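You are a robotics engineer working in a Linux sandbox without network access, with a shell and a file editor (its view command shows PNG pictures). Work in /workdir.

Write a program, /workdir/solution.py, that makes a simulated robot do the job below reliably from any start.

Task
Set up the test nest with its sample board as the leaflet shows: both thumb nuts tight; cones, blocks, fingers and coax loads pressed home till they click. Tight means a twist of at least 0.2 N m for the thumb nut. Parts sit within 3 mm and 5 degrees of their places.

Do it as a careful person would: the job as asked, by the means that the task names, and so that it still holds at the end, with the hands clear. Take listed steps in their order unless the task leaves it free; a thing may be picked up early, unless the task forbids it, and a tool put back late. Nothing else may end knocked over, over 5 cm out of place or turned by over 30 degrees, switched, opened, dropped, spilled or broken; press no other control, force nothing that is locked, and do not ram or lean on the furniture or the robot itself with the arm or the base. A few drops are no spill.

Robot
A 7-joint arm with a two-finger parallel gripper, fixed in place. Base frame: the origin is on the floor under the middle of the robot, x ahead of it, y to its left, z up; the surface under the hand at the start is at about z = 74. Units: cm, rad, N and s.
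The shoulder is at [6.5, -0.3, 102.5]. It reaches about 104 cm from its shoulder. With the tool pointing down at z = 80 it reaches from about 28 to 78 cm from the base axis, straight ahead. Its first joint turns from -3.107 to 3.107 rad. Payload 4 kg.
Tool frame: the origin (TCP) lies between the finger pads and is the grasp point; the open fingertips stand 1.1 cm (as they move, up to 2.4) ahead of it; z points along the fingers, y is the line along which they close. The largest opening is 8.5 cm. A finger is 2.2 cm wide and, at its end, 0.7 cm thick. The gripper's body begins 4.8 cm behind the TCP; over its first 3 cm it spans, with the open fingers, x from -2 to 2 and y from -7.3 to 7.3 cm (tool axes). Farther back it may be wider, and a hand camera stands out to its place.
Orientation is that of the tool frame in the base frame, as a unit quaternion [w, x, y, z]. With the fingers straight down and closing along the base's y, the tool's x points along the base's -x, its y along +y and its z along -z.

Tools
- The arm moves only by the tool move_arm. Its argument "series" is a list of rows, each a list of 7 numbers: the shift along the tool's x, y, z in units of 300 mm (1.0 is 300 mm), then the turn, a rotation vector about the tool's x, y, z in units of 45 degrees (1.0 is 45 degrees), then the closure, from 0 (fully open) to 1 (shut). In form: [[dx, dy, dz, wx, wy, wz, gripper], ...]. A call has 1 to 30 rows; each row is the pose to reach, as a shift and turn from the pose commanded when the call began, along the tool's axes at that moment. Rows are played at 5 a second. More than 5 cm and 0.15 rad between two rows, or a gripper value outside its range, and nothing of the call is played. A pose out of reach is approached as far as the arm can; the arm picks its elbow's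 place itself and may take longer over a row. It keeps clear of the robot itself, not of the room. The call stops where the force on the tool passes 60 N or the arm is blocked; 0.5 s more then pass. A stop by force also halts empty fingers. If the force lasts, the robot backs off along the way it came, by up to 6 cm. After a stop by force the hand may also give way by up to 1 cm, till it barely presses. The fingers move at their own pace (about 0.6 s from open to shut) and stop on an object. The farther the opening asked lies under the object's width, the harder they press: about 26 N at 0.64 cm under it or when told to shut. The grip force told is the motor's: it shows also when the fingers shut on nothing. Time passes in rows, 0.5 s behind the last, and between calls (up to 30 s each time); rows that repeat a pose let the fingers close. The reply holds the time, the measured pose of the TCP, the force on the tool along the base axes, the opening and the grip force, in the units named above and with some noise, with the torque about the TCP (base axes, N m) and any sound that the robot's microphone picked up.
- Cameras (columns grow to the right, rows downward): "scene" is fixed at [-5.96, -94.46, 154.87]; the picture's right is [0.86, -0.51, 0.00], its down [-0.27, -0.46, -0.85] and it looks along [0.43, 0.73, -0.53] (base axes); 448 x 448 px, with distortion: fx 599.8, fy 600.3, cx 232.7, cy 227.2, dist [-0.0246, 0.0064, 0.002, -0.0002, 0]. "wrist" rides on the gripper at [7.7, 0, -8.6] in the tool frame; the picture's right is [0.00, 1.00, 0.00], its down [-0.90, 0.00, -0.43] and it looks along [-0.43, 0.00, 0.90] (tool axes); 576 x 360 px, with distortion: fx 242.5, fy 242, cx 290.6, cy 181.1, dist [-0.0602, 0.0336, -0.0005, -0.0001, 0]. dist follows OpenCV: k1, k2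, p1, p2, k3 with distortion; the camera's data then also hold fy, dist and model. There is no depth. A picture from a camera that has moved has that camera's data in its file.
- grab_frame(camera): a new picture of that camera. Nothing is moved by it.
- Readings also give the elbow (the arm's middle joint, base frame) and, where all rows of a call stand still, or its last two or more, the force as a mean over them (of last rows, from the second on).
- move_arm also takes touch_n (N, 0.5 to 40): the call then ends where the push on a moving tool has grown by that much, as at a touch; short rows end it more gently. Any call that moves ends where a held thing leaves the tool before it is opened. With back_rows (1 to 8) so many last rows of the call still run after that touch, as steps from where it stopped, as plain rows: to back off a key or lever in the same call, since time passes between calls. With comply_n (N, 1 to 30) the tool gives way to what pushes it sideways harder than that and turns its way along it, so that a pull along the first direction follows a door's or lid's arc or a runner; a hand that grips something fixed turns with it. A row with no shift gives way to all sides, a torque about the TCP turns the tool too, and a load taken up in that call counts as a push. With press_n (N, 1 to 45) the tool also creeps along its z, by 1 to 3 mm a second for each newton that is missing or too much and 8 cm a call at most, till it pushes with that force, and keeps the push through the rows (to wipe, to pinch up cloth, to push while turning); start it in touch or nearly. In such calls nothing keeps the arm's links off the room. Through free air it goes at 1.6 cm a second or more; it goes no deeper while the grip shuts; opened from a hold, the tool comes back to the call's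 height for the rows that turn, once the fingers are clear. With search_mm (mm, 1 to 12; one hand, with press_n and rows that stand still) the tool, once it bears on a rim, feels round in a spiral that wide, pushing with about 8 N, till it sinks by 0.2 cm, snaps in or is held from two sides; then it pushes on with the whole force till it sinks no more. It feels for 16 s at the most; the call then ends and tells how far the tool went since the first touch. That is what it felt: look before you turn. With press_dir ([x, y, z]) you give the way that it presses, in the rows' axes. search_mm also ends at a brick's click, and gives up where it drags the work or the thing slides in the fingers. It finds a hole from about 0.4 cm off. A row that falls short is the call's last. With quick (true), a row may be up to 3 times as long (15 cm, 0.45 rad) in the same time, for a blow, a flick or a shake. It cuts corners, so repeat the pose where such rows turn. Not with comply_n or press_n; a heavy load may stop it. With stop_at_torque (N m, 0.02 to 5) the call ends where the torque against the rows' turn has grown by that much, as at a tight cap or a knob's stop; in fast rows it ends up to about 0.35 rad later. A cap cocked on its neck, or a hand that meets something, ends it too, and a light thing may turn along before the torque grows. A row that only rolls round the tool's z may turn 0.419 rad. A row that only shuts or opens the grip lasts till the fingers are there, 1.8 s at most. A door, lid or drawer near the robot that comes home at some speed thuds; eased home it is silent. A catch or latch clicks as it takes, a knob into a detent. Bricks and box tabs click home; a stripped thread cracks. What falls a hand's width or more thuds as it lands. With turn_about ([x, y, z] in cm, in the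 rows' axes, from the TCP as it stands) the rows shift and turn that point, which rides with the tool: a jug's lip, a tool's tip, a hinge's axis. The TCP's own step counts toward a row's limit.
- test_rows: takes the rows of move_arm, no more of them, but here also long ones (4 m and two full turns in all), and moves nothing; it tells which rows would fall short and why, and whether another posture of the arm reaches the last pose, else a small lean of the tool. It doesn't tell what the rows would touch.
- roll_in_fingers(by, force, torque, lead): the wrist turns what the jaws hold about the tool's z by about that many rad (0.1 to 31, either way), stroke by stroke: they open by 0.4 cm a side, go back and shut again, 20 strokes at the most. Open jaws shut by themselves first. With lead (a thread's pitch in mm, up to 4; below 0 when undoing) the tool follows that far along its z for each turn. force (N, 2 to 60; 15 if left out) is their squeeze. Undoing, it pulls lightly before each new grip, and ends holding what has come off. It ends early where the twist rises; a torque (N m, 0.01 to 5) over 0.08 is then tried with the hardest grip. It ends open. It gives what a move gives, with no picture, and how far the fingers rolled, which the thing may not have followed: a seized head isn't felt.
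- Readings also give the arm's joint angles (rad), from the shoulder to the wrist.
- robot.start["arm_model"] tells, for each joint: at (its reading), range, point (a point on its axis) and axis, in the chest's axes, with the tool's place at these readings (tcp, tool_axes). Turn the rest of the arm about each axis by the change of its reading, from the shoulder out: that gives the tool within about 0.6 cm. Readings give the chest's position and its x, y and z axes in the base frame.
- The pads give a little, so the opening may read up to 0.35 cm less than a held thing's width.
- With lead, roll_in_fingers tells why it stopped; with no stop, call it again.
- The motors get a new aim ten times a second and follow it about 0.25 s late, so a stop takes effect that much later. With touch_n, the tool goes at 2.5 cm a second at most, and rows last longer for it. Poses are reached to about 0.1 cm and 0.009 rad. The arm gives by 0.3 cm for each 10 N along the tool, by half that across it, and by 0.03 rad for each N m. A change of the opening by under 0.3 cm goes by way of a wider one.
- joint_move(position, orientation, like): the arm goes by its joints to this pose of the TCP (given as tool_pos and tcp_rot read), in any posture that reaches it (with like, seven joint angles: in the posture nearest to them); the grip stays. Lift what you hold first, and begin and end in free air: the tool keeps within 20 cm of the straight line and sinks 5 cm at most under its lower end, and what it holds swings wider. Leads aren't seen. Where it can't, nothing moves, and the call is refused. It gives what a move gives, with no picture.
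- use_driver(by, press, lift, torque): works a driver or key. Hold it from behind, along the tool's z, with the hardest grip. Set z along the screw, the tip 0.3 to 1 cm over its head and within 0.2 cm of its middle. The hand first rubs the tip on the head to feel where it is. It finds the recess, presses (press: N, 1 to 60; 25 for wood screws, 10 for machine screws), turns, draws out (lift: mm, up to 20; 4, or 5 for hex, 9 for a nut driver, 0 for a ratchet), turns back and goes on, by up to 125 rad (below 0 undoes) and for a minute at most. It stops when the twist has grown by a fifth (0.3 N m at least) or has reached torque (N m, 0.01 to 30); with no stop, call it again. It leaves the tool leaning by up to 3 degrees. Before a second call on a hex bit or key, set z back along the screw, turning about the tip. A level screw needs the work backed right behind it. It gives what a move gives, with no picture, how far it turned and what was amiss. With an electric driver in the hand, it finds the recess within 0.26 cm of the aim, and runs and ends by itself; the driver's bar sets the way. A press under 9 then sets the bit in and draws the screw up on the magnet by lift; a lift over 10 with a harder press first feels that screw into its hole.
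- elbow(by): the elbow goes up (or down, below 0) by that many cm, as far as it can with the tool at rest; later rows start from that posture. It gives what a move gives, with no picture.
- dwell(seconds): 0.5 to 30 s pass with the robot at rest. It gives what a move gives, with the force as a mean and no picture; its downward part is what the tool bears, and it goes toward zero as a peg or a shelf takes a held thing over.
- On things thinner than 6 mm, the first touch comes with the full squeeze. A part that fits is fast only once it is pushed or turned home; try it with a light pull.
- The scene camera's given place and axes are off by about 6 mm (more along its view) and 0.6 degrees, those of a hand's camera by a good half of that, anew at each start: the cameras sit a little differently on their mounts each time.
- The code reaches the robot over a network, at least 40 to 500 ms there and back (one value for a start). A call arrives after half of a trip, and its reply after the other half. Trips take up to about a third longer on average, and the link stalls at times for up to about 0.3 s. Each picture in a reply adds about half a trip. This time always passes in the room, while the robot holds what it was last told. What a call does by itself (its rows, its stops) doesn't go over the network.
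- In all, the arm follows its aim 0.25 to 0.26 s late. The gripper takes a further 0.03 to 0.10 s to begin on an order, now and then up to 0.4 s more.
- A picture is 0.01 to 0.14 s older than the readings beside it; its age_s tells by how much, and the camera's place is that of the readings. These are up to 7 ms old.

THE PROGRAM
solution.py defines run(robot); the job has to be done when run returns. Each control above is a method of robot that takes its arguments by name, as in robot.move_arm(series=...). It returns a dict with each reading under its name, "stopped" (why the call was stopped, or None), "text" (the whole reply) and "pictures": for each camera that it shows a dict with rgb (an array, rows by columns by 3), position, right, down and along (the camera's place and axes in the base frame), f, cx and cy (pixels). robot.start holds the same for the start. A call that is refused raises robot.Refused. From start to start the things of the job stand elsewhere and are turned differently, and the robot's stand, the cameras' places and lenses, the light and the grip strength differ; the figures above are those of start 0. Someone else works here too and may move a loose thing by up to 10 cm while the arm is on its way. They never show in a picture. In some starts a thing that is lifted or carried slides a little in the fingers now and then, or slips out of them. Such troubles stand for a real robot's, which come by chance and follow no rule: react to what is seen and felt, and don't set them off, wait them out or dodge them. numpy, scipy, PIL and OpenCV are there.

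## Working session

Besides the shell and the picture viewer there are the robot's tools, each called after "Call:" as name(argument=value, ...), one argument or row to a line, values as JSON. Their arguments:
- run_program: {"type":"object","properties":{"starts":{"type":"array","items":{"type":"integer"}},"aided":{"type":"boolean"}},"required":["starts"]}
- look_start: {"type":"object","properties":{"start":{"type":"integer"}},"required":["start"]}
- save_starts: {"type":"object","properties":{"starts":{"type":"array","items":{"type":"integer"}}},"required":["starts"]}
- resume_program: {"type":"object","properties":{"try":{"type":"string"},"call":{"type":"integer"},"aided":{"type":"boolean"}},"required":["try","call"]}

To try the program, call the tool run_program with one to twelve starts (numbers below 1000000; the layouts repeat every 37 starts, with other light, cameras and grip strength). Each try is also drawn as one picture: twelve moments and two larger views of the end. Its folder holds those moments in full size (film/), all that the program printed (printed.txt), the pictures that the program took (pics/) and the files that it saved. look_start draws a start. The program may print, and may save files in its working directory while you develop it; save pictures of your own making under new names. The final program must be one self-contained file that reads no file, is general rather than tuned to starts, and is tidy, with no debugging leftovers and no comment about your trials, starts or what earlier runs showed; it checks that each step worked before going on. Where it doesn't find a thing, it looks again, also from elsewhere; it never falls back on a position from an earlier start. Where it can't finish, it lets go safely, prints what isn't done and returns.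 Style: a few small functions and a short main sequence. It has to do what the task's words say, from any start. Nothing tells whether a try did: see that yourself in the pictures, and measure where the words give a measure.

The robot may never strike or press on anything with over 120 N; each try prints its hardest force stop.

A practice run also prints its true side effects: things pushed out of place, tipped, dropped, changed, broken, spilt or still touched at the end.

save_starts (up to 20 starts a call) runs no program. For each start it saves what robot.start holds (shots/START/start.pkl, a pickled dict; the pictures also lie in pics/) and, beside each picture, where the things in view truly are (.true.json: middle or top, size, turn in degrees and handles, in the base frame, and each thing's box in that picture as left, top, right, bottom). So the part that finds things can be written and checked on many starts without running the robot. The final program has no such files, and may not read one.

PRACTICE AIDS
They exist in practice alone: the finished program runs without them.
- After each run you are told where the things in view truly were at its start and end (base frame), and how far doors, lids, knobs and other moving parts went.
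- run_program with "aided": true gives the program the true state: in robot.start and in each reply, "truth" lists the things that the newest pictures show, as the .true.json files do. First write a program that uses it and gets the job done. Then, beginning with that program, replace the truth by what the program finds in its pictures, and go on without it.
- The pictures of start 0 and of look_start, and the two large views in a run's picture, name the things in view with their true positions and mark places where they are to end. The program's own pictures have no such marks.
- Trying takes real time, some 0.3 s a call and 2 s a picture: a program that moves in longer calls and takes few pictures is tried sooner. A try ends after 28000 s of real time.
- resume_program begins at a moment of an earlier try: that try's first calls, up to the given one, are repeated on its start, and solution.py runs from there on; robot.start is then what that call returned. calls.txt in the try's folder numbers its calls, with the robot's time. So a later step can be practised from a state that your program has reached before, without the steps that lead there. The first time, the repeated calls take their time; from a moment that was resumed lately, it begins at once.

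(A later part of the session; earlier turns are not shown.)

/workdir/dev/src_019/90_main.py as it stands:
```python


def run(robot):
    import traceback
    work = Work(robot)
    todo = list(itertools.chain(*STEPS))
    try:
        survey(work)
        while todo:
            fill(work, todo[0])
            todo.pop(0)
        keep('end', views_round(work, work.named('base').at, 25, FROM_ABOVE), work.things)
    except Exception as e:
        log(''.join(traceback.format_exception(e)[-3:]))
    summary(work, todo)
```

```bash
cd /workdir && cat src/60_arm.py src/85_handling.py src/90_main.py
```

```text
# ---------------------------------------------------------------- the arm

GIVE = 0.03  # cm for each N along the tool


class Mishap(Exception):
    """A step did not go as planned."""


class Hopeless(Exception):
    """A step cannot be done."""


def steps_between(A, B, step=4.5):
    distance, angle = apart(A, B)
    count = int(max(1, np.ceil(distance / step), np.ceil(angle / 0.14)))
    return [between(A, B, k / count) for k in range(1, count + 1)]


class Arm:
    """Moves the tool by poses in the base frame, and keeps the latest readings."""

    def __init__(self, robot):
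        self.robot, self.closure, self.clicks = robot, 0.0, 0
        self.note(robot.start)
        self.aim = self.pose
        self.mount = self.told_mount = inv(self.pose) @ camera_pose(robot.start['pictures']['wrist'])

    def note(self, reply):
        w, *xyz = reply['tcp_rot']
        self.pose = shift(reply['tool_pos'])
        self.pose[:3, :3] = Rotation.from_quat([*xyz, w]).as_matrix()
        self.opening, self.force = reply['grip_width'], np.array(reply['wrist_force'])
        self.joints, self.text = np.array(reply['joint angles']), reply['text']
        self.stopped = reply['stopped'] or ('out of reach' if 'out of reach' in self.text else None)
        self.clicks += 'snap' in self.text
        trace(self)

    def play(self, poses, **options):
        """Runs through the poses; tells whether it got to the last."""
        for first in range(0, len(poses), 30):
            part = poses[first:first + 30]
            moves = [inv(self.aim) @ T for T in part]
            rows = [[*map(float, np.r_[D[:3, 3] / 30, rotvec(D) / (np.pi / 4)]), self.closure] for D in moves]
            self.note(self.robot.move_arm(series=rows, **options))
            self.aim = self.pose if self.stopped else part[-1]
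            if self.stopped:
                return False
        return True

    def line(self, T, step=4.5, **options):
        return self.play(steps_between(self.aim, T, step), **options)

    def swing(self, T, like):
        """Goes to a pose by the joints, in the posture nearest to the given one, or else straight."""
        x, y, z, w = Rotation.from_matrix(T[:3, :3]).as_quat()
        try:
            self.note(self.robot.joint_move(position=T[:3, 3].tolist(), orientation=[w, x, y, z], like=like.tolist()))
        except self.robot.Refused:
            log('  note refused', self.joints, like)
            return self.line(T)
        self.aim = self.pose if self.stopped else T
        return not self.stopped

    def home_in(self, T):
        """Goes to a nearby pose in free air, free of the drift that relative moves leave."""
        return self.swing(T, self.joints)

    def press(self, force, seconds, slide=(0, 0, 0), **options):
        """Creeps straight down, or up, till the tool pushes with a force; it may slide sideways meanwhile."""
        poses = [shift(share * np.array(slide)) @ self.aim for share in np.linspace(0, 1, round(5 * seconds))]
        if self.play(poses, press_n=force, press_dir=(-self.aim[2, :3]).tolist(), **options):
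            self.aim = lifted(self.aim, self.pose[2, 3] - self.aim[2, 3] - GIVE * max(self.force[2], 0))

    def bear(self, force, way):
        """Creeps down, by about a given way at the most, till the tool meets something."""
        lowest = self.pose[2, 3] - way
        while True:
            before = self.pose[2, 3]
            self.press(force, np.clip(0.6 + before - lowest, 1.2, 4))
            if self.stopped or self.force[2] > 0.6 * force or not lowest < self.pose[2, 3] < before - 0.1:
                return

    def lift(self, by):
        """Raises the tool unless something holds it down; tells whether it rose."""
        return self.line(lifted(self.aim, by), 0.5, touch_n=12)

    def retreat(self, by):
        """Draws the tool back along itself, as far as it can go."""
        self.line(backed(self.aim, by), 1.0)
        self.aim = self.pose

    def grip(self, opening):
        self.closure = float(np.clip(1 - opening / FULL_OPENING, 0, 1))
        self.play([self.aim] * 2)

    def look(self):
        """A picture from the hand camera, whose axes are told more finely than the tool's."""
        picture = self.robot.grab_frame(camera='wrist')['pictures']['wrist']
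        tool = camera_pose(picture) @ inv(self.told_mount)
        tool[:3, 3] = self.pose[:3, 3]
        fingers = [carry(tool, box_corners(part[None] + (-0.12, 0.12))) for part in hand_boxes(self.opening)[:8]]
        return View(picture, tool, self.mount).without(fingers)


# ---------------------------------------------------------------- taking a part and putting it down

def confirm(work, thing, views, enough=SEEN):
    """Fits a thing anew in close pictures; tells whether it is still where it was."""
    slack = ASKEW if len(views) > 1 else RESTING
    found = refit(thing.kind, [thing.pose], views, slack, screens_near(thing.at, work.others(thing)))
    log('  see', thing.kind.name, len(views), found.score, found.at - thing.at, apart(found.pose, thing.pose)[1] * 57.3)
    keep('see', views, work.things)
    if found.score > SEEN and not (thing.done and thing.shape is SLEEVE):
        work.place(thing, found.pose)
    return found.score > enough


def close_in(work, thing, plan):
    """Brings the open fingers round a thing, looking at it on the way; tells whether the plan still holds."""
    arm, planned = work.arm, thing.pose
    hold = inv(planned) @ plan.source @ plan.grasp
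    arm.grip(plan.opening + 2)
    views = views_round(work, thing.at, 22, FROM_ABOVE[1:], 2) if thing.askew or thing.shape is BOARD else []
    work.tried.append(planned @ hold)
    work.travel(backed(planned @ hold, 6))
    there = confirm(work, thing, [work.look(), *views])
    if there and np.greater(apart(planned @ hold, thing.pose @ hold), (0.8, 0.15)).any():
        return False
    if there:
        arm.grip(plan.opening)
        arm.home_in(backed(thing.pose @ hold, 4.5))
        there = arm.line(backed(thing.pose @ hold, 0.4), 0.5, touch_n=4) and confirm(work, thing, [work.look()], 0.15)
    if not there:
        log('  note not there', arm.stopped)
        arm.line(backed(planned @ hold, 6), 1.0)
        find_part(work, thing)
        return False
    arm.home_in(thing.pose @ hold)
    plan.source = thing.pose @ inv(planned) @ plan.source
    return True


def take(work, thing, plan):
    """Grips a thing and lifts it; tells whether it is in the hand."""
    arm = work.arm
    if not close_in(work, thing, plan):
        return False
    arm.grip(0)
    plan.grasp = plan.grasp @ shift((inv(plan.source @ plan.grasp) @ arm.pose)[:3, 3] * (1, 0, 1))
    work.held, work.plan = thing, plan
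    log('  gripped', arm.opening, plan.width, (inv(plan.source @ plan.grasp) @ arm.pose)[:3, 3], arm.force)
    if abs(arm.opening - plan.width) < 0.4 and arm.lift(2):
        return True
    log('  note not lifted', arm.stopped, arm.force)
    missed, thing.askew = abs(arm.opening - plan.width) > 0.4, True
    let_go(work)
    if missed:
        find_part(work, thing)
    return False


def let_go(work):
    """Opens the fingers a little and draws them back."""
    arm = work.arm
    work.held.pose = arm.pose @ inv(work.plan.grasp)
    arm.grip(max(work.plan.width, arm.opening) + 2 * RELEASE_GAP)
    work.held = None
    arm.retreat(3)


def check_hold(work):
    """Sees how the held thing sits in the fingers, and corrects the grasp if it has slid."""
    thing, plan = work.held, work.plan
    if work.arm.opening < 0.4:
        raise Mishap(f'the {thing.kind.name} has slipped out')
    view = work.arm.look()
    expected = view.tool @ inv(plan.grasp)
    seen, score = fit(thing.shape, expected, [view], IN_FINGERS, axes=view.tool[:3, :3])
    slide = norm(view.project(carry(seen, thing.shape.skin)) - view.project(carry(expected, thing.shape.skin))).max()
    log('  hold', score, slide, (carry(seen, thing.shape.middle) - carry(expected, thing.shape.middle)) @ view.tool[:3, :3], rotvec(seen @ inv(expected)) @ view.tool[:3, :3] * 57.3, work.arm.opening)
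    keep('hold', [view], [Thing(thing.kind, expected), Thing(thing.kind, seen)])
    if slide > 3 and score > 0.3:
        plan.grasp = inv(seen) @ view.tool


def put_down(work, target, stroke):
    """Lowers the held thing over a stroke till it is borne, and lets go."""
    arm, thing = work.arm, work.held
    work.travel(lifted(target @ work.plan.grasp, stroke + 1.5))
    check_hold(work)
    arm.home_in(lifted(target @ work.plan.grasp, stroke))
    arm.bear(4, stroke + 0.5)
    log('  put', arm.pose[:3, 3] - (target @ work.plan.grasp)[:3, 3], arm.force)
    let_go(work)
    thing.pose, thing.askew = target, False


def put_back(work):
    """Puts the held thing down where it was taken from."""
    put_down(work, work.plan.source, 3.3)


def loose(work, kind):
    """The parts of a kind that are still to be fitted, only those on the nest if any lie there."""
    if not any(thing.kind is kind and not thing.done for thing in work.things):
        found = seek(work, kind, None, work.others())
        if not found:
            raise Hopeless(f'no {kind.name} is to be seen')
        work.things.append(found)
    things = [thing for thing in work.things if thing.kind is kind and not thing.done]
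    return [thing for thing in things if borne(thing.at, DECK, [work.named('base')])] or things


def stage(work, thing, plan):
    """Moves a thing to the open bench; one whose lie was in doubt is made out afresh there."""
    doubtful = thing.askew
    if take(work, thing, plan):
        put_down(work, plan.target, plan.short + 1)
        if doubtful:
            find_part(work, thing)


def drag(work, thing, T, slide):
    """Draws a thing from a tight or far place under the shut fingertips, and looks where it has come to lie."""
    arm = work.arm
    arm.grip(0)
    work.travel(backed(lifted(T, 1.5), 3))
    arm.home_in(lifted(T, 1.5))
    arm.bear(4, 2.2)
    log('  note drag', arm.pose[:3, 3] - T[:3, 3], arm.force, slide)
    arm.press(4, 1 + 0.6 * norm(slide), slide, touch_n=10)
    log('  note dragged', arm.pose[:3, 3] - T[:3, 3], arm.force, arm.stopped)
    arm.lift(1)
    arm.retreat(3)
    find_part(work, thing)


def fetch(work, seat):
    """Takes a part for a seat, or else moves one to where it can be taken; tells whether one is in the hand."""
    goal, things = work.goal(seat), loose(work, seat.kind)
    direct = [(thing, plan) for thing in things if (plan := plan_fitting(thing, seat, goal, work.room(thing)))]
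    direct.sort(key=lambda pair: pair[1].cost)
    doubtful = direct and direct[0][0].askew and seat.kind.shape in (CONE, BLOCK, NUT)
    for thing in [direct[0][0]] if doubtful else [] if direct else things:
        if plan := plan_staging(thing, seat, goal, work.room(thing)):
            log(seat.kind.name, 'staging', plan.cost, plan.short, 'up', plan.source[2, 2], plan.target[2, 2], clock(work.arm), time.process_time())
            return stage(work, thing, plan)
    if direct:
        log(seat.kind.name, 'direct', direct[0][1].cost, direct[0][1].short, 'pitch', np.degrees(np.arccos(-direct[0][1].grasp[2, 2])), clock(work.arm), time.process_time())
        return take(work, *direct[0])
    for thing in things:
        if plan := plan_dragging(thing, work.room(thing)):
            return drag(work, thing, *plan)
    if things[0].score > SEEN_WELL:
        raise Hopeless(f'there is no way to take the {seat.kind.name}')
    return find_part(work, things[0])


# ---------------------------------------------------------------- fitting a part

def line_up(work, seat):
    """Holds the part just over its seat, after a fresh look at both."""
    arm, plan, host = work.arm, work.plan, work.named(seat.host)
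    target = inv(host.pose) @ plan.target
    hover = lifted(plan.target @ plan.grasp, seat.stroke + 1.5)
    views = views_round(work, host.at, 22, count=1) if hover[2, 0] < -0.3 else []
    there = bool(views) and confirm(work, host, views)
    work.travel(hover)
    check_hold(work)
    if not (there or confirm(work, host, [work.look()])):
        follow_nest(work)
        plan.target = host.pose @ target
        raise Mishap('the nest has been moved')
    plan.target = host.pose @ target
    if not arm.home_in(lifted(plan.target @ plan.grasp, seat.stroke + 0.3)):
        raise Mishap(f'the arm was stopped over the nest ({arm.stopped})')


def proud(work):
    """How far the held part stands above its seat."""
    return work.arm.pose[2, 3] - (work.plan.target @ work.plan.grasp)[2, 3]


def enter(work, seat):
    """Lowers the part into its seat with a light push, feeling for the way in if it bears on a rim."""
    arm, clicks = work.arm, work.arm.clicks
    arm.bear(5, seat.stroke + 0.8)
    state(work, 'bear')
    if arm.clicks == clicks and proud(work) > min(seat.stroke - 0.25, 3):
        arm.press(8, 1.6, search_mm=5)
        state(work, 'search')
    if arm.clicks == clicks and (arm.opening < work.plan.width - 0.5 or proud(work) > seat.stroke - 0.25):
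        raise Mishap(f'the {seat.kind.name} did not go in')


def press_till_click(work, clicks, forces):
    """Pushes harder and harder till a click is heard, then eases off; tells whether it came."""
    arm = work.arm
    for force in forces:
        arm.press(force, 1.6)
        state(work, f'press {force}')
        if arm.clicks > clicks:
            break
    arm.press(2, 1.2)
    return arm.clicks > clicks


def push_on_top(work, thing, seat, clicks):
    """Pushes on a part with the shut fingertips; tells whether it clicks, or else sits as low as it should."""
    arm = work.arm
    top, along = carry(thing.pose, TOPS[thing.shape]) + fingertip(0) * Z, heading(work.named('base').pose[:, 0])
    poses = [shift(top) @ turn((along + k * HALF / 2) * Z) @ DOWN for k in range(4)]
    poses = [T for T in poses if reachable(T, lifted(T, 3)) and work.room(thing).clearance(T, 0) > -0.05]
    if not poses:
        return False
    T = min(poses, key=lambda T: abs(joints_for(T)[6] - arm.joints[6]))
    arm.grip(0)
    work.travel(lifted(T, 3))
    arm.home_in(lifted(T, 2))
    arm.bear(5, 2.5)
    clicked = seat.clicks and press_till_click(work, clicks, (20, 32, 44))
    home = clicked or abs(arm.pose[2, 3] - T[2, 3]) < (0.1 if seat.clicks else 0.2)
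    log('  top', arm.pose[:3, 3] - T[:3, 3], arm.force, home)
    arm.retreat(3)
    return home


def tighten(work):
    """Runs the held nut down its post; tells whether it has taken the full twist."""
    arm = work.arm
    for _ in range(6):
        arm.note(arm.robot.roll_in_fingers(by=31, force=20, torque=NUT_TORQUE, lead=THREAD_PITCH_MM))
        arm.aim = arm.pose
        state(work, 'roll')
        if arm.stopped:
            return 'torque asked' in arm.stopped
    return False


def fit_part(work, seat):
    """Fits the held part into its seat, and makes sure that it is home."""
    thing, plan, clicks = work.held, work.plan, work.arm.clicks
    line_up(work, seat)
    enter(work, seat)
    if seat.clicks:
        home = plan.grasp[2, 2] < -0.95 and plan.short == 0 and press_till_click(work, clicks, (20,))
    else:
        home = tighten(work) if thing.shape is NUT else abs(proud(work)) < 0.2
    let_go(work)
    thing.pose, thing.askew, thing.done = plan.target, False, True
    if thing.shape is SLEEVE:
        thing.done = confirm(work, thing, [work.look()], 0.2)
    elif thing.shape is NUT:
        thing.done = home and push_on_top(work, thing, seat, clicks)
    else:
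        thing.done = home or push_on_top(work, thing, seat, clicks)
    if not thing.done:
        thing.askew = True
        raise Mishap(f'the {seat.kind.name} did not go home')


def recover(work):
    """Draws the hand clear after a mishap; looks for a part that has slipped out, puts back one that will not go in."""
    arm, thing = work.arm, work.held
    arm.aim = arm.pose
    if not thing:
        arm.retreat(3 * (arm.pose[2, 3] < BENCH + 18))
        return
    arm.grip(0)
    if arm.opening < 0.4:
        let_go(work)
        find_part(work, thing)
        return
    work.plan.failures += 1
    arm.lift(2)
    if work.plan.failures > 2 or work.plan.staging:
        put_back(work)
        find_part(work, thing)


def fill(work, seat):
    """Gets a part into a seat, trying again after mishaps."""
    work.tried, troubled = [], False
    for _ in range(20):
        try:
            if troubled:
                recover(work)
                troubled = False
            if work.held or fetch(work, seat):
                return fit_part(work, seat)
        except (Mishap, work.arm.robot.Refused) as mishap:
            log('MISHAP', mishap, clock(work.arm), work.arm.pose[:3, 3], work.arm.opening)
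            keep('mishap', [work.arm.look()], work.things)
            troubled = True
    raise Hopeless(f'the {seat.kind.name} could not be fitted')


def stand_clear(work):
    """Puts back what is still held, and raises the hand well over the bench."""
    arm = work.arm
    arm.aim = arm.pose
    try:
        if work.held:
            put_back(work)
    except (Mishap, arm.robot.Refused):
        arm.bear(4, arm.pose[2, 3] - BENCH)
        let_go(work)
    arm.line(lifted(arm.aim, max(0, OVERHEAD - arm.aim[2, 3])), 2.0)


# ---------------------------------------------------------------- the job

def run(robot):
    work, todo = Work(robot), list(itertools.chain(*STEPS))
    try:
        survey(work)
        while todo:
            fill(work, todo[0])
            todo.pop(0)
        print('The test nest is set up.')
    except (Hopeless, Mishap, robot.Refused) as trouble:
        log('Hopeless', trouble)
        print(f'Stopped, since {trouble}. Not fitted:', ', '.join(seat.kind.name for seat in todo))
    stand_clear(work)
    summary(work, todo)
```

Call:
resume_program(
  try="024_start85",
  call=602,
)

```text
start 85: the program ran to its end; ended at 1619 s after 71 calls; force stops 0; side effects: none; picture: runs/025_start85/film.png
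truly, at the start (base frame, cm): test nest base middle [52.7, 17.3, 79.3], turned -178.0 degrees; sample board middle [68.6, -35.2, 74.6], turned 106.0 degrees; spacer sleeve middle [48.9, 42.3, 76.5], turned 152.0 degrees; spacer sleeve middle [57.5, 35.4, 76.5], turned 58.0 degrees; press plate middle [49.5, -20.5, 76.0], turned -90.0 degrees; guide cone middle [37.0, 48.0, 78.8], turned -90.0 degrees; guide cone middle [37.0, 43.0, 78.8], turned -90.0 degrees; guide cone middle [37.0, 38.0, 78.8], turned -90.0 degrees; guide cone middle [37.0, 33.0, 78.8], turned -90.0 degrees; probe block middle [52.8, 30.6, 75.3], turned 175.0 degrees; probe block middle [39.2, 57.7, 75.3], turned -117.0 degrees; probe block middle [34.7, 13.7, 75.3], turned -76.0 degrees; probe block middle [33.8, 60.1, 75.3], turned 70.0 degrees; thumb nut middle [44.3, 4.3, 74.7], turned -5.0 degrees; thumb nut middle [38.3, -7.0, 74.7], turned -59.0 degrees; push finger middle [58.1, 29.1, 74.7], turned -71.0 degrees
truly, at the end (base frame, cm): test nest base middle [52.7, 17.3, 79.3], turned -178.0 degrees; sample board middle [52.7, 17.3, 80.7], turned -178.0 degrees; spacer sleeve middle [63.2, 17.6, 79.9], turned 130.0 degrees; spacer sleeve middle [42.2, 17.0, 79.9], turned 45.0 degrees; press plate middle [52.7, 17.3, 82.8], turned 2.0 degrees; guide cone middle [46.2, 19.1, 78.8], turned -118.0 degrees; guide cone middle [59.0, 19.4, 78.8], turned -118.0 degrees; thumb nut middle [42.2, 17.0, 83.9], turned -15.0 degrees; thumb nut middle [63.2, 17.5, 83.9], turned -50.0 degrees; push finger middle [54.0, 17.7, 83.8], turned 47.0 degrees; push finger middle [57.1, 16.1, 82.6], turned -13.0 degrees; push finger middle [57.1, 18.7, 82.6], turned 17.0 degrees; push finger middle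 [48.3, 18.5, 82.6], turned 3.0 degrees; coax load middle [55.5, 22.3, 78.9], turned -87.0 degrees; coax load middle [49.5, 22.2, 78.9], turned 69.0 degrees; leaflet middle [82.8, 14.4, 87.3], turned -104.0 degrees
bear (57.14, 15.98) [57.11 15.97 86.96] []
 press [57.11 15.97 86.94] []
 ease []
bear (48.33, 15.76) [48.34 15.73 85.87] []
 press [48.58 15.81 85.71] []
 ease []
bear (57.04, 18.57) [57.03 18.57 86.97] []
 press [57.03 18.57 86.95] []
 ease []
bear (48.28, 18.32) [48.27 18.32 86.97] []
 press [48.27 18.32 86.95] []
 ease []
grip (57.14, 15.98) 1.34 []
 pull 86.12 [ 0.2 -0.4  0.6] ['heard: pop']
 pull 86.16 [ 0.1 -0.8  0.4] []
 pull 86.28 [0.1 0.1 0.8] []
 pull 86.41 [ 0.  -0.1  1.2] []
 open []
grip (48.33, 15.76) 0.04 ['heard: pop']
 pull 86.03 [-0.1  0.6  0.1] []
 pull 86.13 [ 0.  -0.3  0.4] []
 pull 86.3 [ 0.  -0.4  1.3] []
 pull 86.45 [-0.6  0.3 -0.3] []
 open []
grip (57.04, 18.57) 1.31 []
 pull 86.22 [1.5 3.5 2.5] []
 pull 86.22 [ 1.5  3.2 -0.5] []
 pull 86.22 [ 0.8  4.4 -1.8] []
 pull 86.47 [-0.1  2.3 -0.7] ['heard: pop']
 open []
grip (48.28, 18.32) 1.38 []
 pull 86.07 [-1.4  0.4 -0.1] []
 pull 86.15 [-0.5  0.3 -0.2] []
 pull 86.29 [ 0.8 -0.7  0. ] []
 pull 86.38 [-0.4  0.8  0.5] []
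 open []
```

```bash
cd /workdir && cat src/10_geometry.py src/20_models.py src/70_planning.py src/80_job.py
```

```text
"""Sets up the test nest as its leaflet shows. Lengths are in cm, angles in rad, forces in N."""
import copy
import itertools
from dataclasses import dataclass, replace

import cv2
import numpy as np
from scipy.spatial import cKDTree
from scipy.spatial.transform import Rotation

cv2.setNumThreads(1)
X, Y, Z = np.eye(3)
HALF, FULL = np.pi, 2 * np.pi
BENCH = 74.0


# ---------------------------------------------------------------- poses (4 x 4 matrices)

def shift(*by):
    T = np.eye(4)
    T[:3, 3] = np.hstack(by)
    return T


def turn(rotvec, about=(0, 0, 0)):
    T = np.eye(4)
    T[:3, :3] = cv2.Rodrigues(np.asarray(rotvec, float))[0]
    T[:3, 3] = about - T[:3, :3] @ about
    return T


def backed(T, by):
    return T @ shift(0, 0, -by)


def lifted(T, by):
    return shift(0, 0, by) @ T


def inv(T):
    return np.linalg.inv(T)


def carry(T, points):
    return np.asarray(points) @ T[:3, :3].T + T[:3, 3]


def rotvec(T):
    return Rotation.from_matrix(T[:3, :3]).as_rotvec()


def norm(v):
    return np.sqrt(np.einsum('...i,...i', v, v))


def unit(v):
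    return v / np.maximum(norm(v), 1e-9)[..., None]


def heading(v):
    return np.arctan2(v[1], v[0])


def apart(A, B):
    """Distance and angle between two poses."""
    return norm(A[:3, 3] - B[:3, 3]), norm(rotvec(inv(A) @ B))


def is_upright(T):
    return T[2, 2] > 0.85


def between(A, B, share):
    T = A @ turn(share * rotvec(inv(A) @ B))
    T[:3, 3] = A[:3, 3] + share * (B[:3, 3] - A[:3, 3])
    return T


def spread(lo, hi, step):
    return np.linspace(lo, hi, max(2, int(np.ceil(abs(hi - lo) / step)) + 1))


def circle(x, y, z, r, step):
    """Points on a level circle, and their outward directions."""
    a = np.linspace(0, 2 * np.pi, max(14, int(2 * np.pi * r / step)), endpoint=False)
    out = np.column_stack([np.cos(a), np.sin(a), 0 * a])
    return np.array([x, y, z]) + r * out, out


# ---------------------------------------------------------------- shapes

class Shape:
    """A body of boxes (x0, x1, y0, y1, z0, z1) and upright rods (x, y, z0, z1, r0, r1).

    Rings (x, y, z, r) are the rims of holes and screws that show from above.
    """

    def __init__(self, boxes=(), rods=(), rings=(), step=0.25):
        self.boxes = np.array(boxes, float).reshape(-1, 3, 2)
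        self.rods = np.array(rods, float).reshape(-1, 6)
        self.rings, self.step = rings, step
        self.skin = self._skin(2 * step)
        self.middle = (self.skin.min(0) + self.skin.max(0)) / 2
        self.radius = norm(self.skin - self.middle).max()
        self.creases = [np.vstack(column) for column in zip(*self._creases())]

    def _skin(self, step):
        points = []
        for box in self.boxes:
            grid = np.stack(np.meshgrid(*[spread(*side, step) for side in box]), -1).reshape(-1, 3)
            points.append(grid[np.isclose(grid[:, :, None], box).any((1, 2))])
        for x, y, z0, z1, r0, r1 in self.rods:
            points += [circle(x, y, z, np.interp(z, (z0, z1), (r0, r1)), step)[0] for z in spread(z0, z1, step)]
        return np.vstack(points)

    def _creases(self):
        """Yields edge points with their direction and the normals of the two faces that meet there."""
        for box, k, i, j in itertools.product(self.boxes, range(3), (0, 1), (0, 1)):
            a, b = (k + 1) % 3, (k + 2) % 3
            along = spread(*box[k], self.step)
            points = np.zeros((len(along) - 1, 3))
            points[:, k], points[:, a], points[:, b] = (along[1:] + along[:-1]) / 2, box[a, i], box[b, j]
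            axes = np.eye(3)[:, None] + 0 * points
            yield points, axes[k], (2 * i - 1) * axes[a], (2 * j - 1) * axes[b]
        for x, y, z0, z1, r0, r1 in self.rods:
            for z, r, face, joined in ((z0, r0, -Z, (3, 5)), (z1, r1, Z, (2, 4))):
                if not any(np.allclose(rod[[0, 1, *joined]], (x, y, z, r)) for rod in self.rods):
                    points, out = circle(x, y, z, r, self.step)
                    yield points, np.cross(Z, out), out, face + 0 * out
        for ring in self.rings:
            points, out = circle(*ring, self.step / 2)
            yield points, np.cross(Z, out), Z + 0 * out, Z + 0 * out

    def edges(self, eye):
        """The points and directions of the edges that face an eye."""
        points, along, first, second = self.creases
        seen = (((eye - points) * first).sum(1) > 0) | (((eye - points) * second).sum(1) > 0)
        points, along = [points[seen]], [along[seen]]
        for x, y, z0, z1, r0, r1 in self.rods:
            to_eye = eye - (x, y, z0)
            cosine = (r0 + (r1 - r0) * to_eye[2] / (z1 - z0)) / max(norm(to_eye[:2]), 1e-6)
            for side in (-1, 1) if abs(cosine) < 1 else ():
                angle = heading(to_eye) + side * np.arccos(cosine)
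                out = np.array([np.cos(angle), np.sin(angle), 0])
                a, b = (x, y, z0) + r0 * out, (x, y, z1) + r1 * out
                share = spread(0, 1, self.step / (z1 - z0))
                points.append(a + (share[1:] + share[:-1])[:, None] / 2 * (b - a))
                along.append(unit(b - a) + 0 * points[-1])
        return np.vstack(points), np.vstack(along)

    def distance(self, points):
        """How far points lie from the body; below 0 inside it."""
        nearest = np.full(len(points), np.inf)
        for box in self.boxes:
            over = np.abs(points - box.mean(1)) - (box[:, 1] - box[:, 0]) / 2
            nearest = np.minimum(nearest, norm(np.maximum(over, 0)) + np.minimum(over.max(1), 0))
        for x, y, z0, z1, r0, r1 in self.rods:
            side = np.hypot(points[:, 0] - x, points[:, 1] - y) - np.interp(points[:, 2], (z0, z1), (r0, r1))
            end = np.maximum(z0 - points[:, 2], points[:, 2] - z1)
            outside = np.hypot(np.maximum(side, 0), np.maximum(end, 0))
            nearest = np.minimum(nearest, outside + np.minimum(np.maximum(side, end), 0))
        return nearest

    def hides(self, points, eye):
        """Which points the body hides from an eye."""
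        rays = eye - points
        rays = np.where(np.abs(rays) < 1e-9, 1e-9, rays)
        hidden = np.zeros(len(points), bool)
        start = 0.06 / norm(rays)
        for box in self.boxes:
            a, b = (box[:, 0] + 0.01 - points) / rays, (box[:, 1] - 0.01 - points) / rays
            hidden |= np.maximum(np.minimum(a, b).max(1), start) < np.minimum(np.maximum(a, b).min(1), 1)
        for x, y, z0, z1, r0, r1 in self.rods:
            a, b = (z0 + 0.01 - points[:, 2]) / rays[:, 2], (z1 - 0.01 - points[:, 2]) / rays[:, 2]
            lo, hi = np.maximum(np.minimum(a, b), start), np.minimum(np.maximum(a, b), 1)
            closest = np.clip((((x, y) - points[:, :2]) * rays[:, :2]).sum(1) / (rays[:, :2] ** 2).sum(1), lo, hi)
            at = points + closest[:, None] * rays
            hidden |= (lo < hi) & (norm(at[:, :2] - (x, y)) < np.interp(at[:, 2], (z0, z1), (r0, r1)) - 0.03)
        return hidden


def box(half_x, half_y, z0, z1, x=0.0, y=0.0):
    return x - half_x, x + half_x, y - half_y, y + half_y, z0, z1


def rod(r, z0, z1, x=0.0, y=0.0, to=None):
    return x, y, z0, z1, r, r if to is None else to


def corners(x, y):
    return [(-x, y), (x, y), (-x, -y), (x, -y)]


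# ---------------------------------------------------------------- the things of the job

DECK, BOARD_SEAT, PLATE_SEAT, PLATE_TOP, POST_TOP = 3.4, 6.1, 8.4, 9.2, 10.7
CONE_HOLES, FINGER_HOLES = corners(6.4, 2.0), corners(4.4, 1.3)
POSTS, JACKS = [(-10.5, 0), (10.5, 0)], [(-3.0, -5.0), (3.0, -5.0)]
POCKETS = {'yellow': -3.75, 'red': -1.25, 'blue': 1.25, 'green': 3.75}
THREAD_PITCH_MM, NUT_TORQUE = 1.25, 0.35
CONE_STANDS = [(x, -2.5) for x in (-7.5, -2.5, 2.5, 7.5)]

BASE = Shape([box(13, 6.5, 0, DECK), box(4.95, 1.7, DECK, DECK + 0.6)],
             [part for at in POSTS for part in (rod(0.5, DECK, 9.1, *at), rod(0.4, 9.1, POST_TOP, *at))]
             + [part for at in JACKS for part in (rod(0.5, DECK, 3.65, *at), rod(0.25, 3.65, 4.6, *at))],
             [(*at, DECK, 0.3) for at in CONE_HOLES] + [(*at, DECK, 0.36) for at in corners(11.53, 5.02)], 0.3)
HOLDER = Shape([box(9.7, 4.5, 0.3, 3.4), box(11.5, 4.5, 0, 0.3)],
               rings=[(x, -y, 3.4, 0.3) for x, y in CONE_STANDS], step=0.3)
TRAY = Shape([box(7.5, 9.5, 0, 0.3), box(0.4, 8.5, 0.3, 1.6, -5), box(0.4, 8.5, 0.3, 1.6, 5)],
             rings=[(*at, 0.3, 0.3) for at in corners(6.93, 8.93)], step=0.3)
LEAFLET = Shape([(-21.2, 21.2, 0, 0.3, 0, 30.4)], step=0.5)
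LEAFLET_LEAN = turn(np.radians(-30) * X)
CONE = Shape(rods=[rod(0.28, -1, 0), rod(0.7, 0, 2.7), rod(0.27, 2.7, 3.1), rod(0.27, 3.1, 3.8, to=0.09)], step=0.15)
BLOCK = Shape([box(0.9, 1.4, 0, 2.12)], step=0.15)
BLOCK_PINS = np.array([(*at, 2.25) for at in corners(0.4, 0.3) + corners(0.4, 0.9)])
BOARD = Shape([box(7.5, 2.9, 0, 0.16), box(1.6, 1.6, 0.16, 0.72, -1.4), box(0.9, 0.6, 0.16, 1.13, 2.1, -1.9),
               box(0.8, 0.8, 0.16, 0.3, 2.0, 0.9)], rings=[(*at, 0.16, 0.33) for at in CONE_HOLES])
SLEEVE = Shape(rods=[rod(1.09, 0, 5)], rings=[(0, 0, 5, 0.54)], step=0.15)
PLATE = Shape([box(12.23, 2.51, 0, 0.8)],
              rings=[(*at, 0.8, 0.29) for at in FINGER_HOLES] + [(*at, 0.8, 0.52) for at in POSTS])
NUT = Shape(rods=[rod(0.8, 0, 0.55), rod(1.38, 0.55, 1.5)], rings=[(0, 0, 1.5, 0.43)], step=0.15)
FINGER = Shape(rods=[rod(0.11, -2.9, -1.9, to=0.29), rod(0.29, -1.9, 0), rod(0.69, 0, 1.37)], step=0.15)
LOAD = Shape(rods=[rod(0.72, 0, 1.05), rod(0.6, 1.05, 2.03), rod(0.62, 2.03, 2.33)], step=0.15)
TOPS = {CONE: (0, 0, 3.8), BLOCK: (0, 0, 2.6), BOARD: (-1.4, 0, 0.72), PLATE: (0, 0, 0.8), NUT: (0, 0, 1.5),
        FINGER: (0, 0, 1.37), LOAD: (0, 0, 2.33)}


# ---------------------------------------------------------------- room for the hand

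COLUMN = Thing(Kind('robot', 0, Shape(rods=[rod(7, -5, 36)], step=1), [], []), shift(*SHOULDER[:2], BENCH))


class Room:
    """The things that the hand has to keep clear of, and the tool poses in which a grasp has come to nothing.

    Walls stand just beyond the bench's far side and its left end.
    """

    def __init__(self, things, outline, tried=()):
        self.things, self.outline, self.tried = [*things, COLUMN], outline, tried
        self.points = np.vstack([thing.skin for thing in self.things])
        middles = (outline + np.roll(outline, 1, 0)) / 2
        outward = unit(middles - outline.mean(0))
        far = outward[np.argmin(((middles - SHOULDER[:2]) * outward).sum(1))] * -1
        self.walls = np.array([far, (-far[1], far[0])]).T
        self.wall_places = (outline @ self.walls).max(0) + 1.5

    def clearance(self, T, opening, far=1.5):
        """The gap between the hand and the nearest thing, up to far."""
        boxes = hand_boxes(opening)
        local = carry(inv(T), self.points[norm(self.points - carry(T, (0, 0, -14))) < 24 + far])
        gap = far
        for part in boxes[:8], boxes[8:]:
            near = local[((local > part[:, :, 0].min(0) - far) & (local < part[:, :, 1].max(0) + far)).all(1)]
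            over = np.abs(near[:, None] - part.mean(2)) - (part[:, :, 1] - part[:, :, 0]) / 2
            gap = min(gap, (norm(np.maximum(over, 0)) + np.minimum(over.max(2), 0)).min(initial=far))
        tips, body = carry(T, box_corners(boxes[[0, 1, 4, 5]])), carry(T, box_corners(boxes[8:]))
        to_walls = (self.wall_places - body[:, :2] @ self.walls).min()
        return min(gap, self.gap(tips, far), body[:, 2].min() - BENCH, to_walls)

    def gap(self, points, far=1.5):
        """The gap between some points and the nearest thing, up to far."""
        middle = points.mean(0)
        reach = norm(points - middle).max() + far
        return min([far] + [thing.distance(points).min() for thing in self.things
                            if norm(thing.at - middle) < thing.shape.radius + reach])


def box_corners(boxes):
    return np.vstack([boxes[:, range(3), sides] for sides in itertools.product((0, 1), repeat=3)])


def lowest_fingertip(T, opening):
    return carry(T, box_corners(hand_boxes(opening)[:8]))[:, 2].min()


def raised(T, z):
    """The joint angles for a pose lifted to a height, and drawn in or out as far as the arm needs; or None."""
    outward = unit((T[:3, 3] - SHOULDER) * (1, 1, 0))
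    for radial in 0, -1, -2, 2, -4, 4, -7, 7, -11, -16, -22:
        q = joints_for(shift(radial * outward + (z - T[2, 3]) * Z) @ T, [0.05 * (radial == 0)] * 6 + [1])
        if q is not None:
            return q
    return None


def route(start, goal, room, opening, load=()):
    """Rows that lead up, across and down clear of all things; load holds the points of a held thing."""
    def gap(T, headroom=0.0, far=2.5):
        points = carry(T, load) if len(load) else np.zeros((0, 3))
        below = min(points[:, 2].min(initial=np.inf), lowest_fingertip(T, opening)) - BENCH
        return min(room.clearance(T, opening, far), room.gap(points, far) if len(load) else far, below - headroom)

    ends = min(gap(start), gap(goal)) - 0.1
    for lift in 0, 3, 6, 9, 13, 18, 24, 31:
        height = max(start[2, 3], goal[2, 3]) + lift
        q0, q1 = raised(start, height), raised(goal, height)
        if q0 is None or q1 is None:
            continue
        A, B = pose_for(q0), pose_for(q1)
        count = int(max(np.abs(q1 - q0).max() / 0.13, apart(A, B)[0] / 4)) + 2
        while True:
            across = [pose_for(q) for q in np.linspace(q0, q1, count)]
            if all(len(steps_between(*pair)) == 1 for pair in itertools.pairwise(across)):
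                break
            count += 1
        up, down = (steps_between(*leg) if apart(*leg)[0] > 0.01 else [] for leg in ((start, A), (B, goal)))
        needed = min(2.4, 0.4 * apart(start, goal)[0] + 8 * apart(start, goal)[1])
        headroom = 3.5 * (apart(start, goal)[0] > 12)
        if all(gap(T, headroom) > needed for T in across) and all(gap(T) > min(ends, 1) for T in up + down):
            return up, across[1:], down
    return None


# ---------------------------------------------------------------- ways to take a thing and to leave it

@dataclass(eq=False)
class Grip:
    """Two opposite faces or lines of a thing: the frame's y crosses them, half gives their extent in x and z.

    The fingertips stay above floor; fits tells whether the thing can be put into its seat like that.
    """
    frame: np.ndarray
    width: float
    half: tuple
    floor: float = -9.0
    fits: bool = True


@dataclass(eq=False)
class Plan:
    """A grasp (the tool's pose in the thing's frame), and the thing's poses where it is taken and left."""
    grasp: np.ndarray
    width: float
    opening: float
    source: np.ndarray
    cost: float
    target: np.ndarray = None
    short: float = 0.0
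    staging: bool = False
    failures: int = 0


def across(z0, z1, width, floor=-9.0):
    return Grip(shift(0, 0, (z0 + z1) / 2), width, (0, (z1 - z0) / 2), floor)


def endwise(z0, z1):
    return Grip(shift(0, 0, (z0 + z1) / 2) @ turn(HALF / 2 * X), z1 - z0, (0.05, 0.05), fits=False)


GRIPS = {CONE: [across(0.4, 2.7, 1.4, 0.35), across(1.3, 2.5, 1.4, 0.35), endwise(-1, 3.8)],
< truncated lines 353-452 >
... ways_to_leave(plan, kind, goal, floor, stroke, room):
    """Yields (cost, target, short) for each way of bringing a held thing down to a goal over a given stroke."""
    opening = plan.width + 2 * RELEASE_GAP
    for spin in spins(kind):
        tool = goal @ spin @ plan.grasp
        if not is_steep(tool):
            continue
        short = max(0.0, floor + FINGERTIP_GAP - lowest_fingertip(tool, opening))
        tool = lifted(tool, short)
        if short < 1.4 and reachable(tool, lifted(tool, stroke + 2), backed(tool, 3)):
            free = min(room.clearance(lifted(tool, 0.15), plan.width),
                       *(room.clearance(T, opening) for T in (lifted(tool, 0.15), lifted(tool, 2), backed(tool, 2))))
            if free > 0.12:
                strain = np.abs(joints_for(tool)[[4, 6]]) @ (0.1, 0.05)
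                yield 0.25 / free + 1.5 * (1 + tool[2, 2]) + short + strain, goal @ spin, short


def best_plan(takes, kind, goal, floor, stroke, room):
    """The cheapest of the plans that can also leave the thing at a goal, or None."""
    leaves, best = {}, None
    for plan in sorted(takes, key=lambda plan: plan.cost):
        key = plan.grasp.round(2).tobytes()
        if key not in leaves and len(leaves) < 12:
            leaves[key] = list(ways_to_leave(plan, kind, goal, floor, stroke, room))
        first = joints_for(plan.source @ plan.grasp)
        for cost, target, short in leaves.get(key, ()):
            cost += plan.cost + 0.04 * abs(joints_for(lifted(target @ plan.grasp, short))[6] - first[6])
            if best is None or cost < best.cost:
                best = replace(plan, cost=cost, target=target, short=short)
    return best


@dataclass(eq=False)
class Seat:
    """Where a part belongs on its host, how far above that it first meets the nest, and whether it clicks home."""
    kind: Kind
    host: str
    pose: np.ndarray
    stroke: float
    clicks: bool = False


def plan_fitting(thing, seat, goal, room):
    """A plan that takes a thing straight to its seat, or None."""
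    pitches = [0] if is_upright(thing.pose) else [] if thing.shape is NUT else [-45, -30, 30, 45]
    floor = goal[2, 3] if thing.shape is FINGER else BENCH
    for tweaks in [PLAIN] if thing.shape is NUT else [PLAIN, SHIFTED[:2]]:
        plan = best_plan(ways_to_take(thing, room, pitches, None, tweaks), thing.kind, goal, floor, seat.stroke, room)
        if plan and plan.cost < 5:
            return plan
    return None


def free_spots(kind, room, near):
    """Places on the bench within easy reach that have room all round, the best first."""
    cells = np.array(list(itertools.product(*[np.arange(-70, 70, 3.0)] * 2, [0]))) + (*SHOULDER[:2], BENCH)
    reach = norm((cells - SHOULDER)[:, :2])
    cells = cells[(reach > 34) & (reach < 66)]
    edge = [within(room.outline, cell) for cell in cells]
    free = np.minimum(cKDTree(room.points[:, :2]).query(cells[:, :2])[0], edge) - kind.shape.radius
    worth = np.minimum(free, 8) - 0.04 * norm(cells - near) - 0.1 * np.abs(norm((cells - SHOULDER)[:, :2]) - 54)
    spots = []
    for k in np.argsort(-worth):
        if free[k] > 1.5 and len(spots) < 4 and all(norm(cells[k] - spot) > 10 for spot in spots):
            spots.append(cells[k])
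    return spots


def stagings(thing, room, rest, spots, tweaks=PLAIN):
    """Yields plans that put a thing down in a given rest; one that lies is left pointing across the arm."""
    takes = list(ways_to_take(thing, room, ANY_PITCH, rest, tweaks))
    yaws = np.radians([100, -100, 125, -125, 75, -75] if thing.kind.period or abs(rest[2, 2]) < 0.5 else [0])
    for spot, yaw in itertools.product(spots if takes else (), yaws):
        stage = shift(spot) @ turn((heading(spot - SHOULDER) + yaw) * Z) @ rest
        plan = best_plan(takes, thing.kind, stage, BENCH, 1, room)
        if plan and plan.short < 0.3:
            yield replace(plan, staging=True)


def plan_staging(thing, seat, goal, room):
    """A plan that puts a thing down where the next grasp can fit it, or at least turn it further upright; or None."""
    rests = [rest for rest in attitudes(thing.kind) if thing.shape not in (CONE, FINGER) or abs(rest[2, 2]) < 0.5]
    rests = rests[:1] + [rest for rest in rests[1:] if rest[2, 2] > thing.pose[2, 2] - 0.5]
    spots = free_spots(thing.kind, room, goal[:3, 3])
    for tweaks, rest in itertools.product((PLAIN, SHIFTED, SKEWED) if thing.kind.small else (PLAIN, SHIFTED), rests):
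        for plan in stagings(thing, room, rest, spots, tweaks):
            staged = Thing(thing.kind, plan.target)
            onward = (stagings(staged, room, other, spots) for other in rests if other[2, 2] > rest[2, 2] + 0.5)
            if plan_fitting(staged, seat, goal, room) or any(itertools.chain(*onward)):
                return plan
    return None


def plan_dragging(thing, room):
    """Where to lay the shut fingertips on a thing, and the slide that draws it to a handier place; or None."""
    skin = thing.skin
    top = np.r_[thing.at[:2], skin[norm((skin - thing.at)[:, :2]) < 1.5, 2].max()]
    higher = cKDTree(room.points[room.points[:, 2] > skin[:, 2].min() + 0.4])
    tight, slides = min(room.gap(skin + 0.3 * Z), 0) - 0.15, []
    for way in circle(0, 0, 0, 1, 0.26)[1]:
        for slide in np.arange(0.5, 8.1, 0.5)[:, None] * way:
            if room.gap(skin + slide + 0.3 * Z) < tight or within(room.outline, top + slide) < 3:
                break
            remote = max(0, abs(norm((top + slide - SHOULDER)[:2]) - 50) - 10)
            slides.append((min(higher.query(skin + slide)[0].min(), 3) + 0.1 * norm(slide) - 0.4 * remote, slide))
    slides = [slide for _, slide in sorted(slides, key=lambda pair: -pair[0])[:30] if norm(slide) > 0.9]
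    for slide, tilt, yaw in itertools.product(slides, (0, 0.3, 0.6), np.arange(0, FULL, FULL / 12)):
        T = shift(top) @ turn(yaw * Z) @ turn(-tilt * Y) @ DOWN @ shift(0.9 * (tilt > 0), 0, -fingertip(0))
        poses = [T, shift(slide / 2) @ T, shift(slide) @ T, lifted(T, 1.5), backed(lifted(T, 1.5), 3)]
        if reachable(*poses) and all(room.clearance(pose, 0) > 0.1 for pose in poses):
            return T, slide
    return None


# ---------------------------------------------------------------- the bench as it is known

def seats(name, places, z, stroke, clicks=False, host='base'):
    return [Seat(KINDS[name], host, shift(x, y, z), stroke, clicks) for x, y in places]


STEPS = [seats('cone', CONE_HOLES, DECK, 1.0, True),
         [seat for paint, x in POCKETS.items() for seat in seats(paint + ' block', [(x, 0)], DECK, 0.6, True)],
         seats('board', [(0, 0)], BOARD_SEAT, 1.1),
         seats('sleeve', POSTS, DECK, POST_TOP - DECK),
         seats('plate', [(0, 0)], PLATE_SEAT, POST_TOP - PLATE_SEAT),
         seats('nut', POSTS, PLATE_TOP, POST_TOP - PLATE_TOP),
         seats('finger', FINGER_HOLES, PLATE_TOP - PLATE_SEAT, 2.9, True, 'plate'),
         seats('load', JACKS, 3.65, 0.95, True)]
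OVERHEAD = 105.0
ARCS = [((40, 0.38, 0.5), (60, 0.4, 0.38)), ((52, 0.15, 0.4), (66, 0.55, 0.3))]
ALL_ROUND = [(-2.4, 0), (-1.2, 0.25), (0, 0), (1.2, 0.25), (2.4, 0), (0, 0.6)]
FROM_ABOVE = [(0, 0.35), (-1.1, 0.2), (1.1, 0.2), (0, 0.8), (-0.5, 0.6), (0.5, 0.6), (0, 0), (0, 1.1)]


def radial_pose(azimuth, radius, tilt, z=OVERHEAD):
    """The tool at a radius from the shoulder's axis, with the camera outward and the fingers tilted outward."""
    return shift(*SHOULDER[:2], 0) @ turn(azimuth * Z) @ shift(radius, 0, z) @ turn(-tilt * Y) @ DOWN


class Work:
    """The arm, what is known of the bench, and the thing in the hand."""

    def __init__(self, robot):
        self.arm, self.azimuths = Arm(robot), bench_azimuths(robot.start['pictures']['scene'])
        self.things, self.outline, self.tried = [], None, []
        self.held, self.plan = None, None

    def named(self, name):
        return next((thing for thing in self.things if thing.kind.name == name), None)

    def others(self, thing=None):
        return [other for other in self.things if other is not thing and other is not self.held]

    def room(self, thing=None):
        return Room(self.others(thing), self.outline, self.tried)

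    def lacking(self, kind):
        return kind.count - sum(thing.kind is kind for thing in self.things)

    def goal(self, seat):
        return self.named(seat.host).pose @ seat.pose

    def load(self):
        """The points of the held thing in the tool frame."""
        return carry(inv(self.plan.grasp), self.held.shape.skin) if self.held else np.zeros((0, 3))

    def look(self):
        view = self.arm.look()
        return view.without([carry(view.tool, self.load())], 3)

    def route(self, goal):
        return route(self.arm.aim, goal, self.room(), self.arm.opening, self.load()[::3])

    def travel(self, goal):
        """Takes the tool to a pose in free air."""
        arm, legs = self.arm, self.route(goal)
        if legs is None:
            raise Mishap('no way leads there')
        up, over, down = legs
        change = joints_for(over[-1], 1) - arm.joints
        if abs(change[2]) + 0.3 * abs(change[6]) < 0.45:
            arrived = arm.play(up + over + down)
        else:
            stops = np.linspace(-1, len(over) - 1, int(np.abs(change[:6]).max() / 0.8) + 2).round().astype(int)[1:]
            arrived = (arm.play(up) and all(arm.swing(over[k], joints_for(over[k], 1)) for k in stops)
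                       and arm.play(down))
        if not arrived:
            raise Mishap(f'the arm was stopped on its way ({arm.stopped})')

    def place(self, thing, pose):
        """Notes a thing's new pose; the parts that are fitted go with the base."""
        move = pose @ inv(thing.pose)
        for other in self.things:
            if other is thing or (other.done and thing.shape is BASE):
                other.pose = move @ other.pose


def bench_azimuths(picture):
    """The range of directions from the shoulder in which the scene camera shows the bench."""
    scene = View(picture, camera_pose(picture))
    pixels = np.argwhere(has_paint(scene.paints, 'bench'))[::7, ::-1]
    points = scene.on_level(pixels, BENCH) - SHOULDER
    return np.percentile(heading(points[norm(points[:, :2]) < 90].T), [1.5, 98.5])


def overview(work, arcs):
    """Pictures of the whole bench from arcs overhead, each given by its radius, tilt and step."""
    arm = work.arm
    ends = sorted(work.azimuths, key=lambda end: abs(end - heading(arm.pose[:3, 3] - SHOULDER)))
    poses = []
    for radius, tilt, step in arcs:
        poses += [radial_pose(azimuth, radius, tilt) for azimuth in spread(*ends, step)]
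        ends.reverse()
    if work.things:
        work.travel(poses[0])
    else:
        arm.line(lifted(arm.aim, max(0, OVERHEAD - arm.aim[2, 3])))
        arm.swing(poses[0], joints_for(poses[0], 0.2))
    views = []
    for pose in poses:
        arm.line(pose)
        views.append(work.look())
    return views


def views_round(work, point, distance, sides=FROM_ABOVE, count=3):
    """Pictures of a point from some of the given sides, each a yaw (0 has the camera outward) and a tilt."""
    views, room = [], work.room()
    for yaw, tilt in sides:
        attitude = turn((heading(point - SHOULDER) + yaw) * Z) @ turn(-tilt * Y) @ DOWN
        camera = attitude @ work.arm.mount
        poses = (shift(point - (distance + more) * camera[:3, 2] - camera[:3, 3]) @ attitude for more in (0, 4, 8))
        pose = next((T for T in poses if reachable(T) and room.clearance(T, work.arm.opening, 5) > 4), None)
        if len(views) < count and pose is not None and work.route(pose):
            work.travel(pose)
            views.append(work.look())
    return views


def find_nest(work, views):
    """Finds the nest's base and the leaflet, and sets the hand camera right by the base."""
    arm = work.arm
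    for guess in likeliest(KINDS['base'], 2, views, work.outline):
        arm.mount = calibrate([guess], views, arm.mount)
        base = settle(guess.kind, guess.pose, views, [])
        if base.score > SEEN:
            work.things = [base, *likeliest(KINDS['leaflet'], 1, views, work.outline)]
            views += views_round(work, base.at, 27, ALL_ROUND, 6)
            arm.mount = calibrate([base], views, arm.mount)


def survey(work):
    """Finds the things on the bench, from a second set of places if the first does not show them all."""
    views = []
    for arcs in ARCS:
        views += overview(work, arcs)
        work.outline = bench_outline(views)
        if not work.things:
            find_nest(work, views)
        for kind in filter(work.lacking, KINDS.values()) if work.things else ():
            work.things += search(kind, work.lacking(kind), views, work.outline, work.things)[:work.lacking(kind)]
        log('survey', len(views), work.arm.mount[:3, 3], min((round(t.score, 2), t.kind.name) for t in work.things), [k.name for k in KINDS.values() if work.lacking(k)], time.process_time())
        keep('survey', views, work.things)
        if not any(map(work.lacking, KINDS.values())):
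            return
    if not work.things:
        raise Hopeless('the nest is not to be seen')


def seek(work, kind, near, others):
    """Looks for a thing round a place, then all over the bench, and makes sure from close by; gives it, or None."""
    views, visited, found = [], [], []
    for arcs in [None] * (near is not None) + ARCS:
        views += overview(work, arcs) if arcs else views_round(work, near, 32)
        enough = SEEN_CLEARLY if kind.shape is SLEEVE and not arcs else SEEN_WELL if kind.small else SEEN
        for _ in range(4 * bool(views)):
            found = search(kind, 1, views, work.outline, others, fallen=True)[:3]
            log('  seek', kind.name, len(views), [(t.score, t.at, t.pose[2, 2], t.askew) for t in found], time.process_time(), truth(kind))
            keep('seek', views, work.things + found[:1])
            fresh = [thing for thing in found if all(norm(thing.at - place) > 3 for place in visited)]
            if found and found[0] not in fresh and found[0].score > enough:
                return found[0]
            if not fresh:
                break
            visited.append(fresh[0].at)
            views += views_round(work, fresh[0].at, 21 + kind.shape.radius / 2, FROM_ABOVE[1:])
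    return found[0] if found else None


def find_part(work, thing):
    """Looks for a part that is not where it was; it is struck off till it is found."""
    work.things.remove(thing)
    found = seek(work, thing.kind, np.r_[thing.at[:2], BENCH], work.others())
    work.things += [found] if found else []


def follow_nest(work):
    """Looks for the nest after it has been moved."""
    base = work.named('base')
    found = seek(work, base.kind, base.at, [other for other in work.others(base) if not other.done])
    if not found:
        raise Hopeless('the nest is not to be seen')
    work.place(base, found.pose)
```

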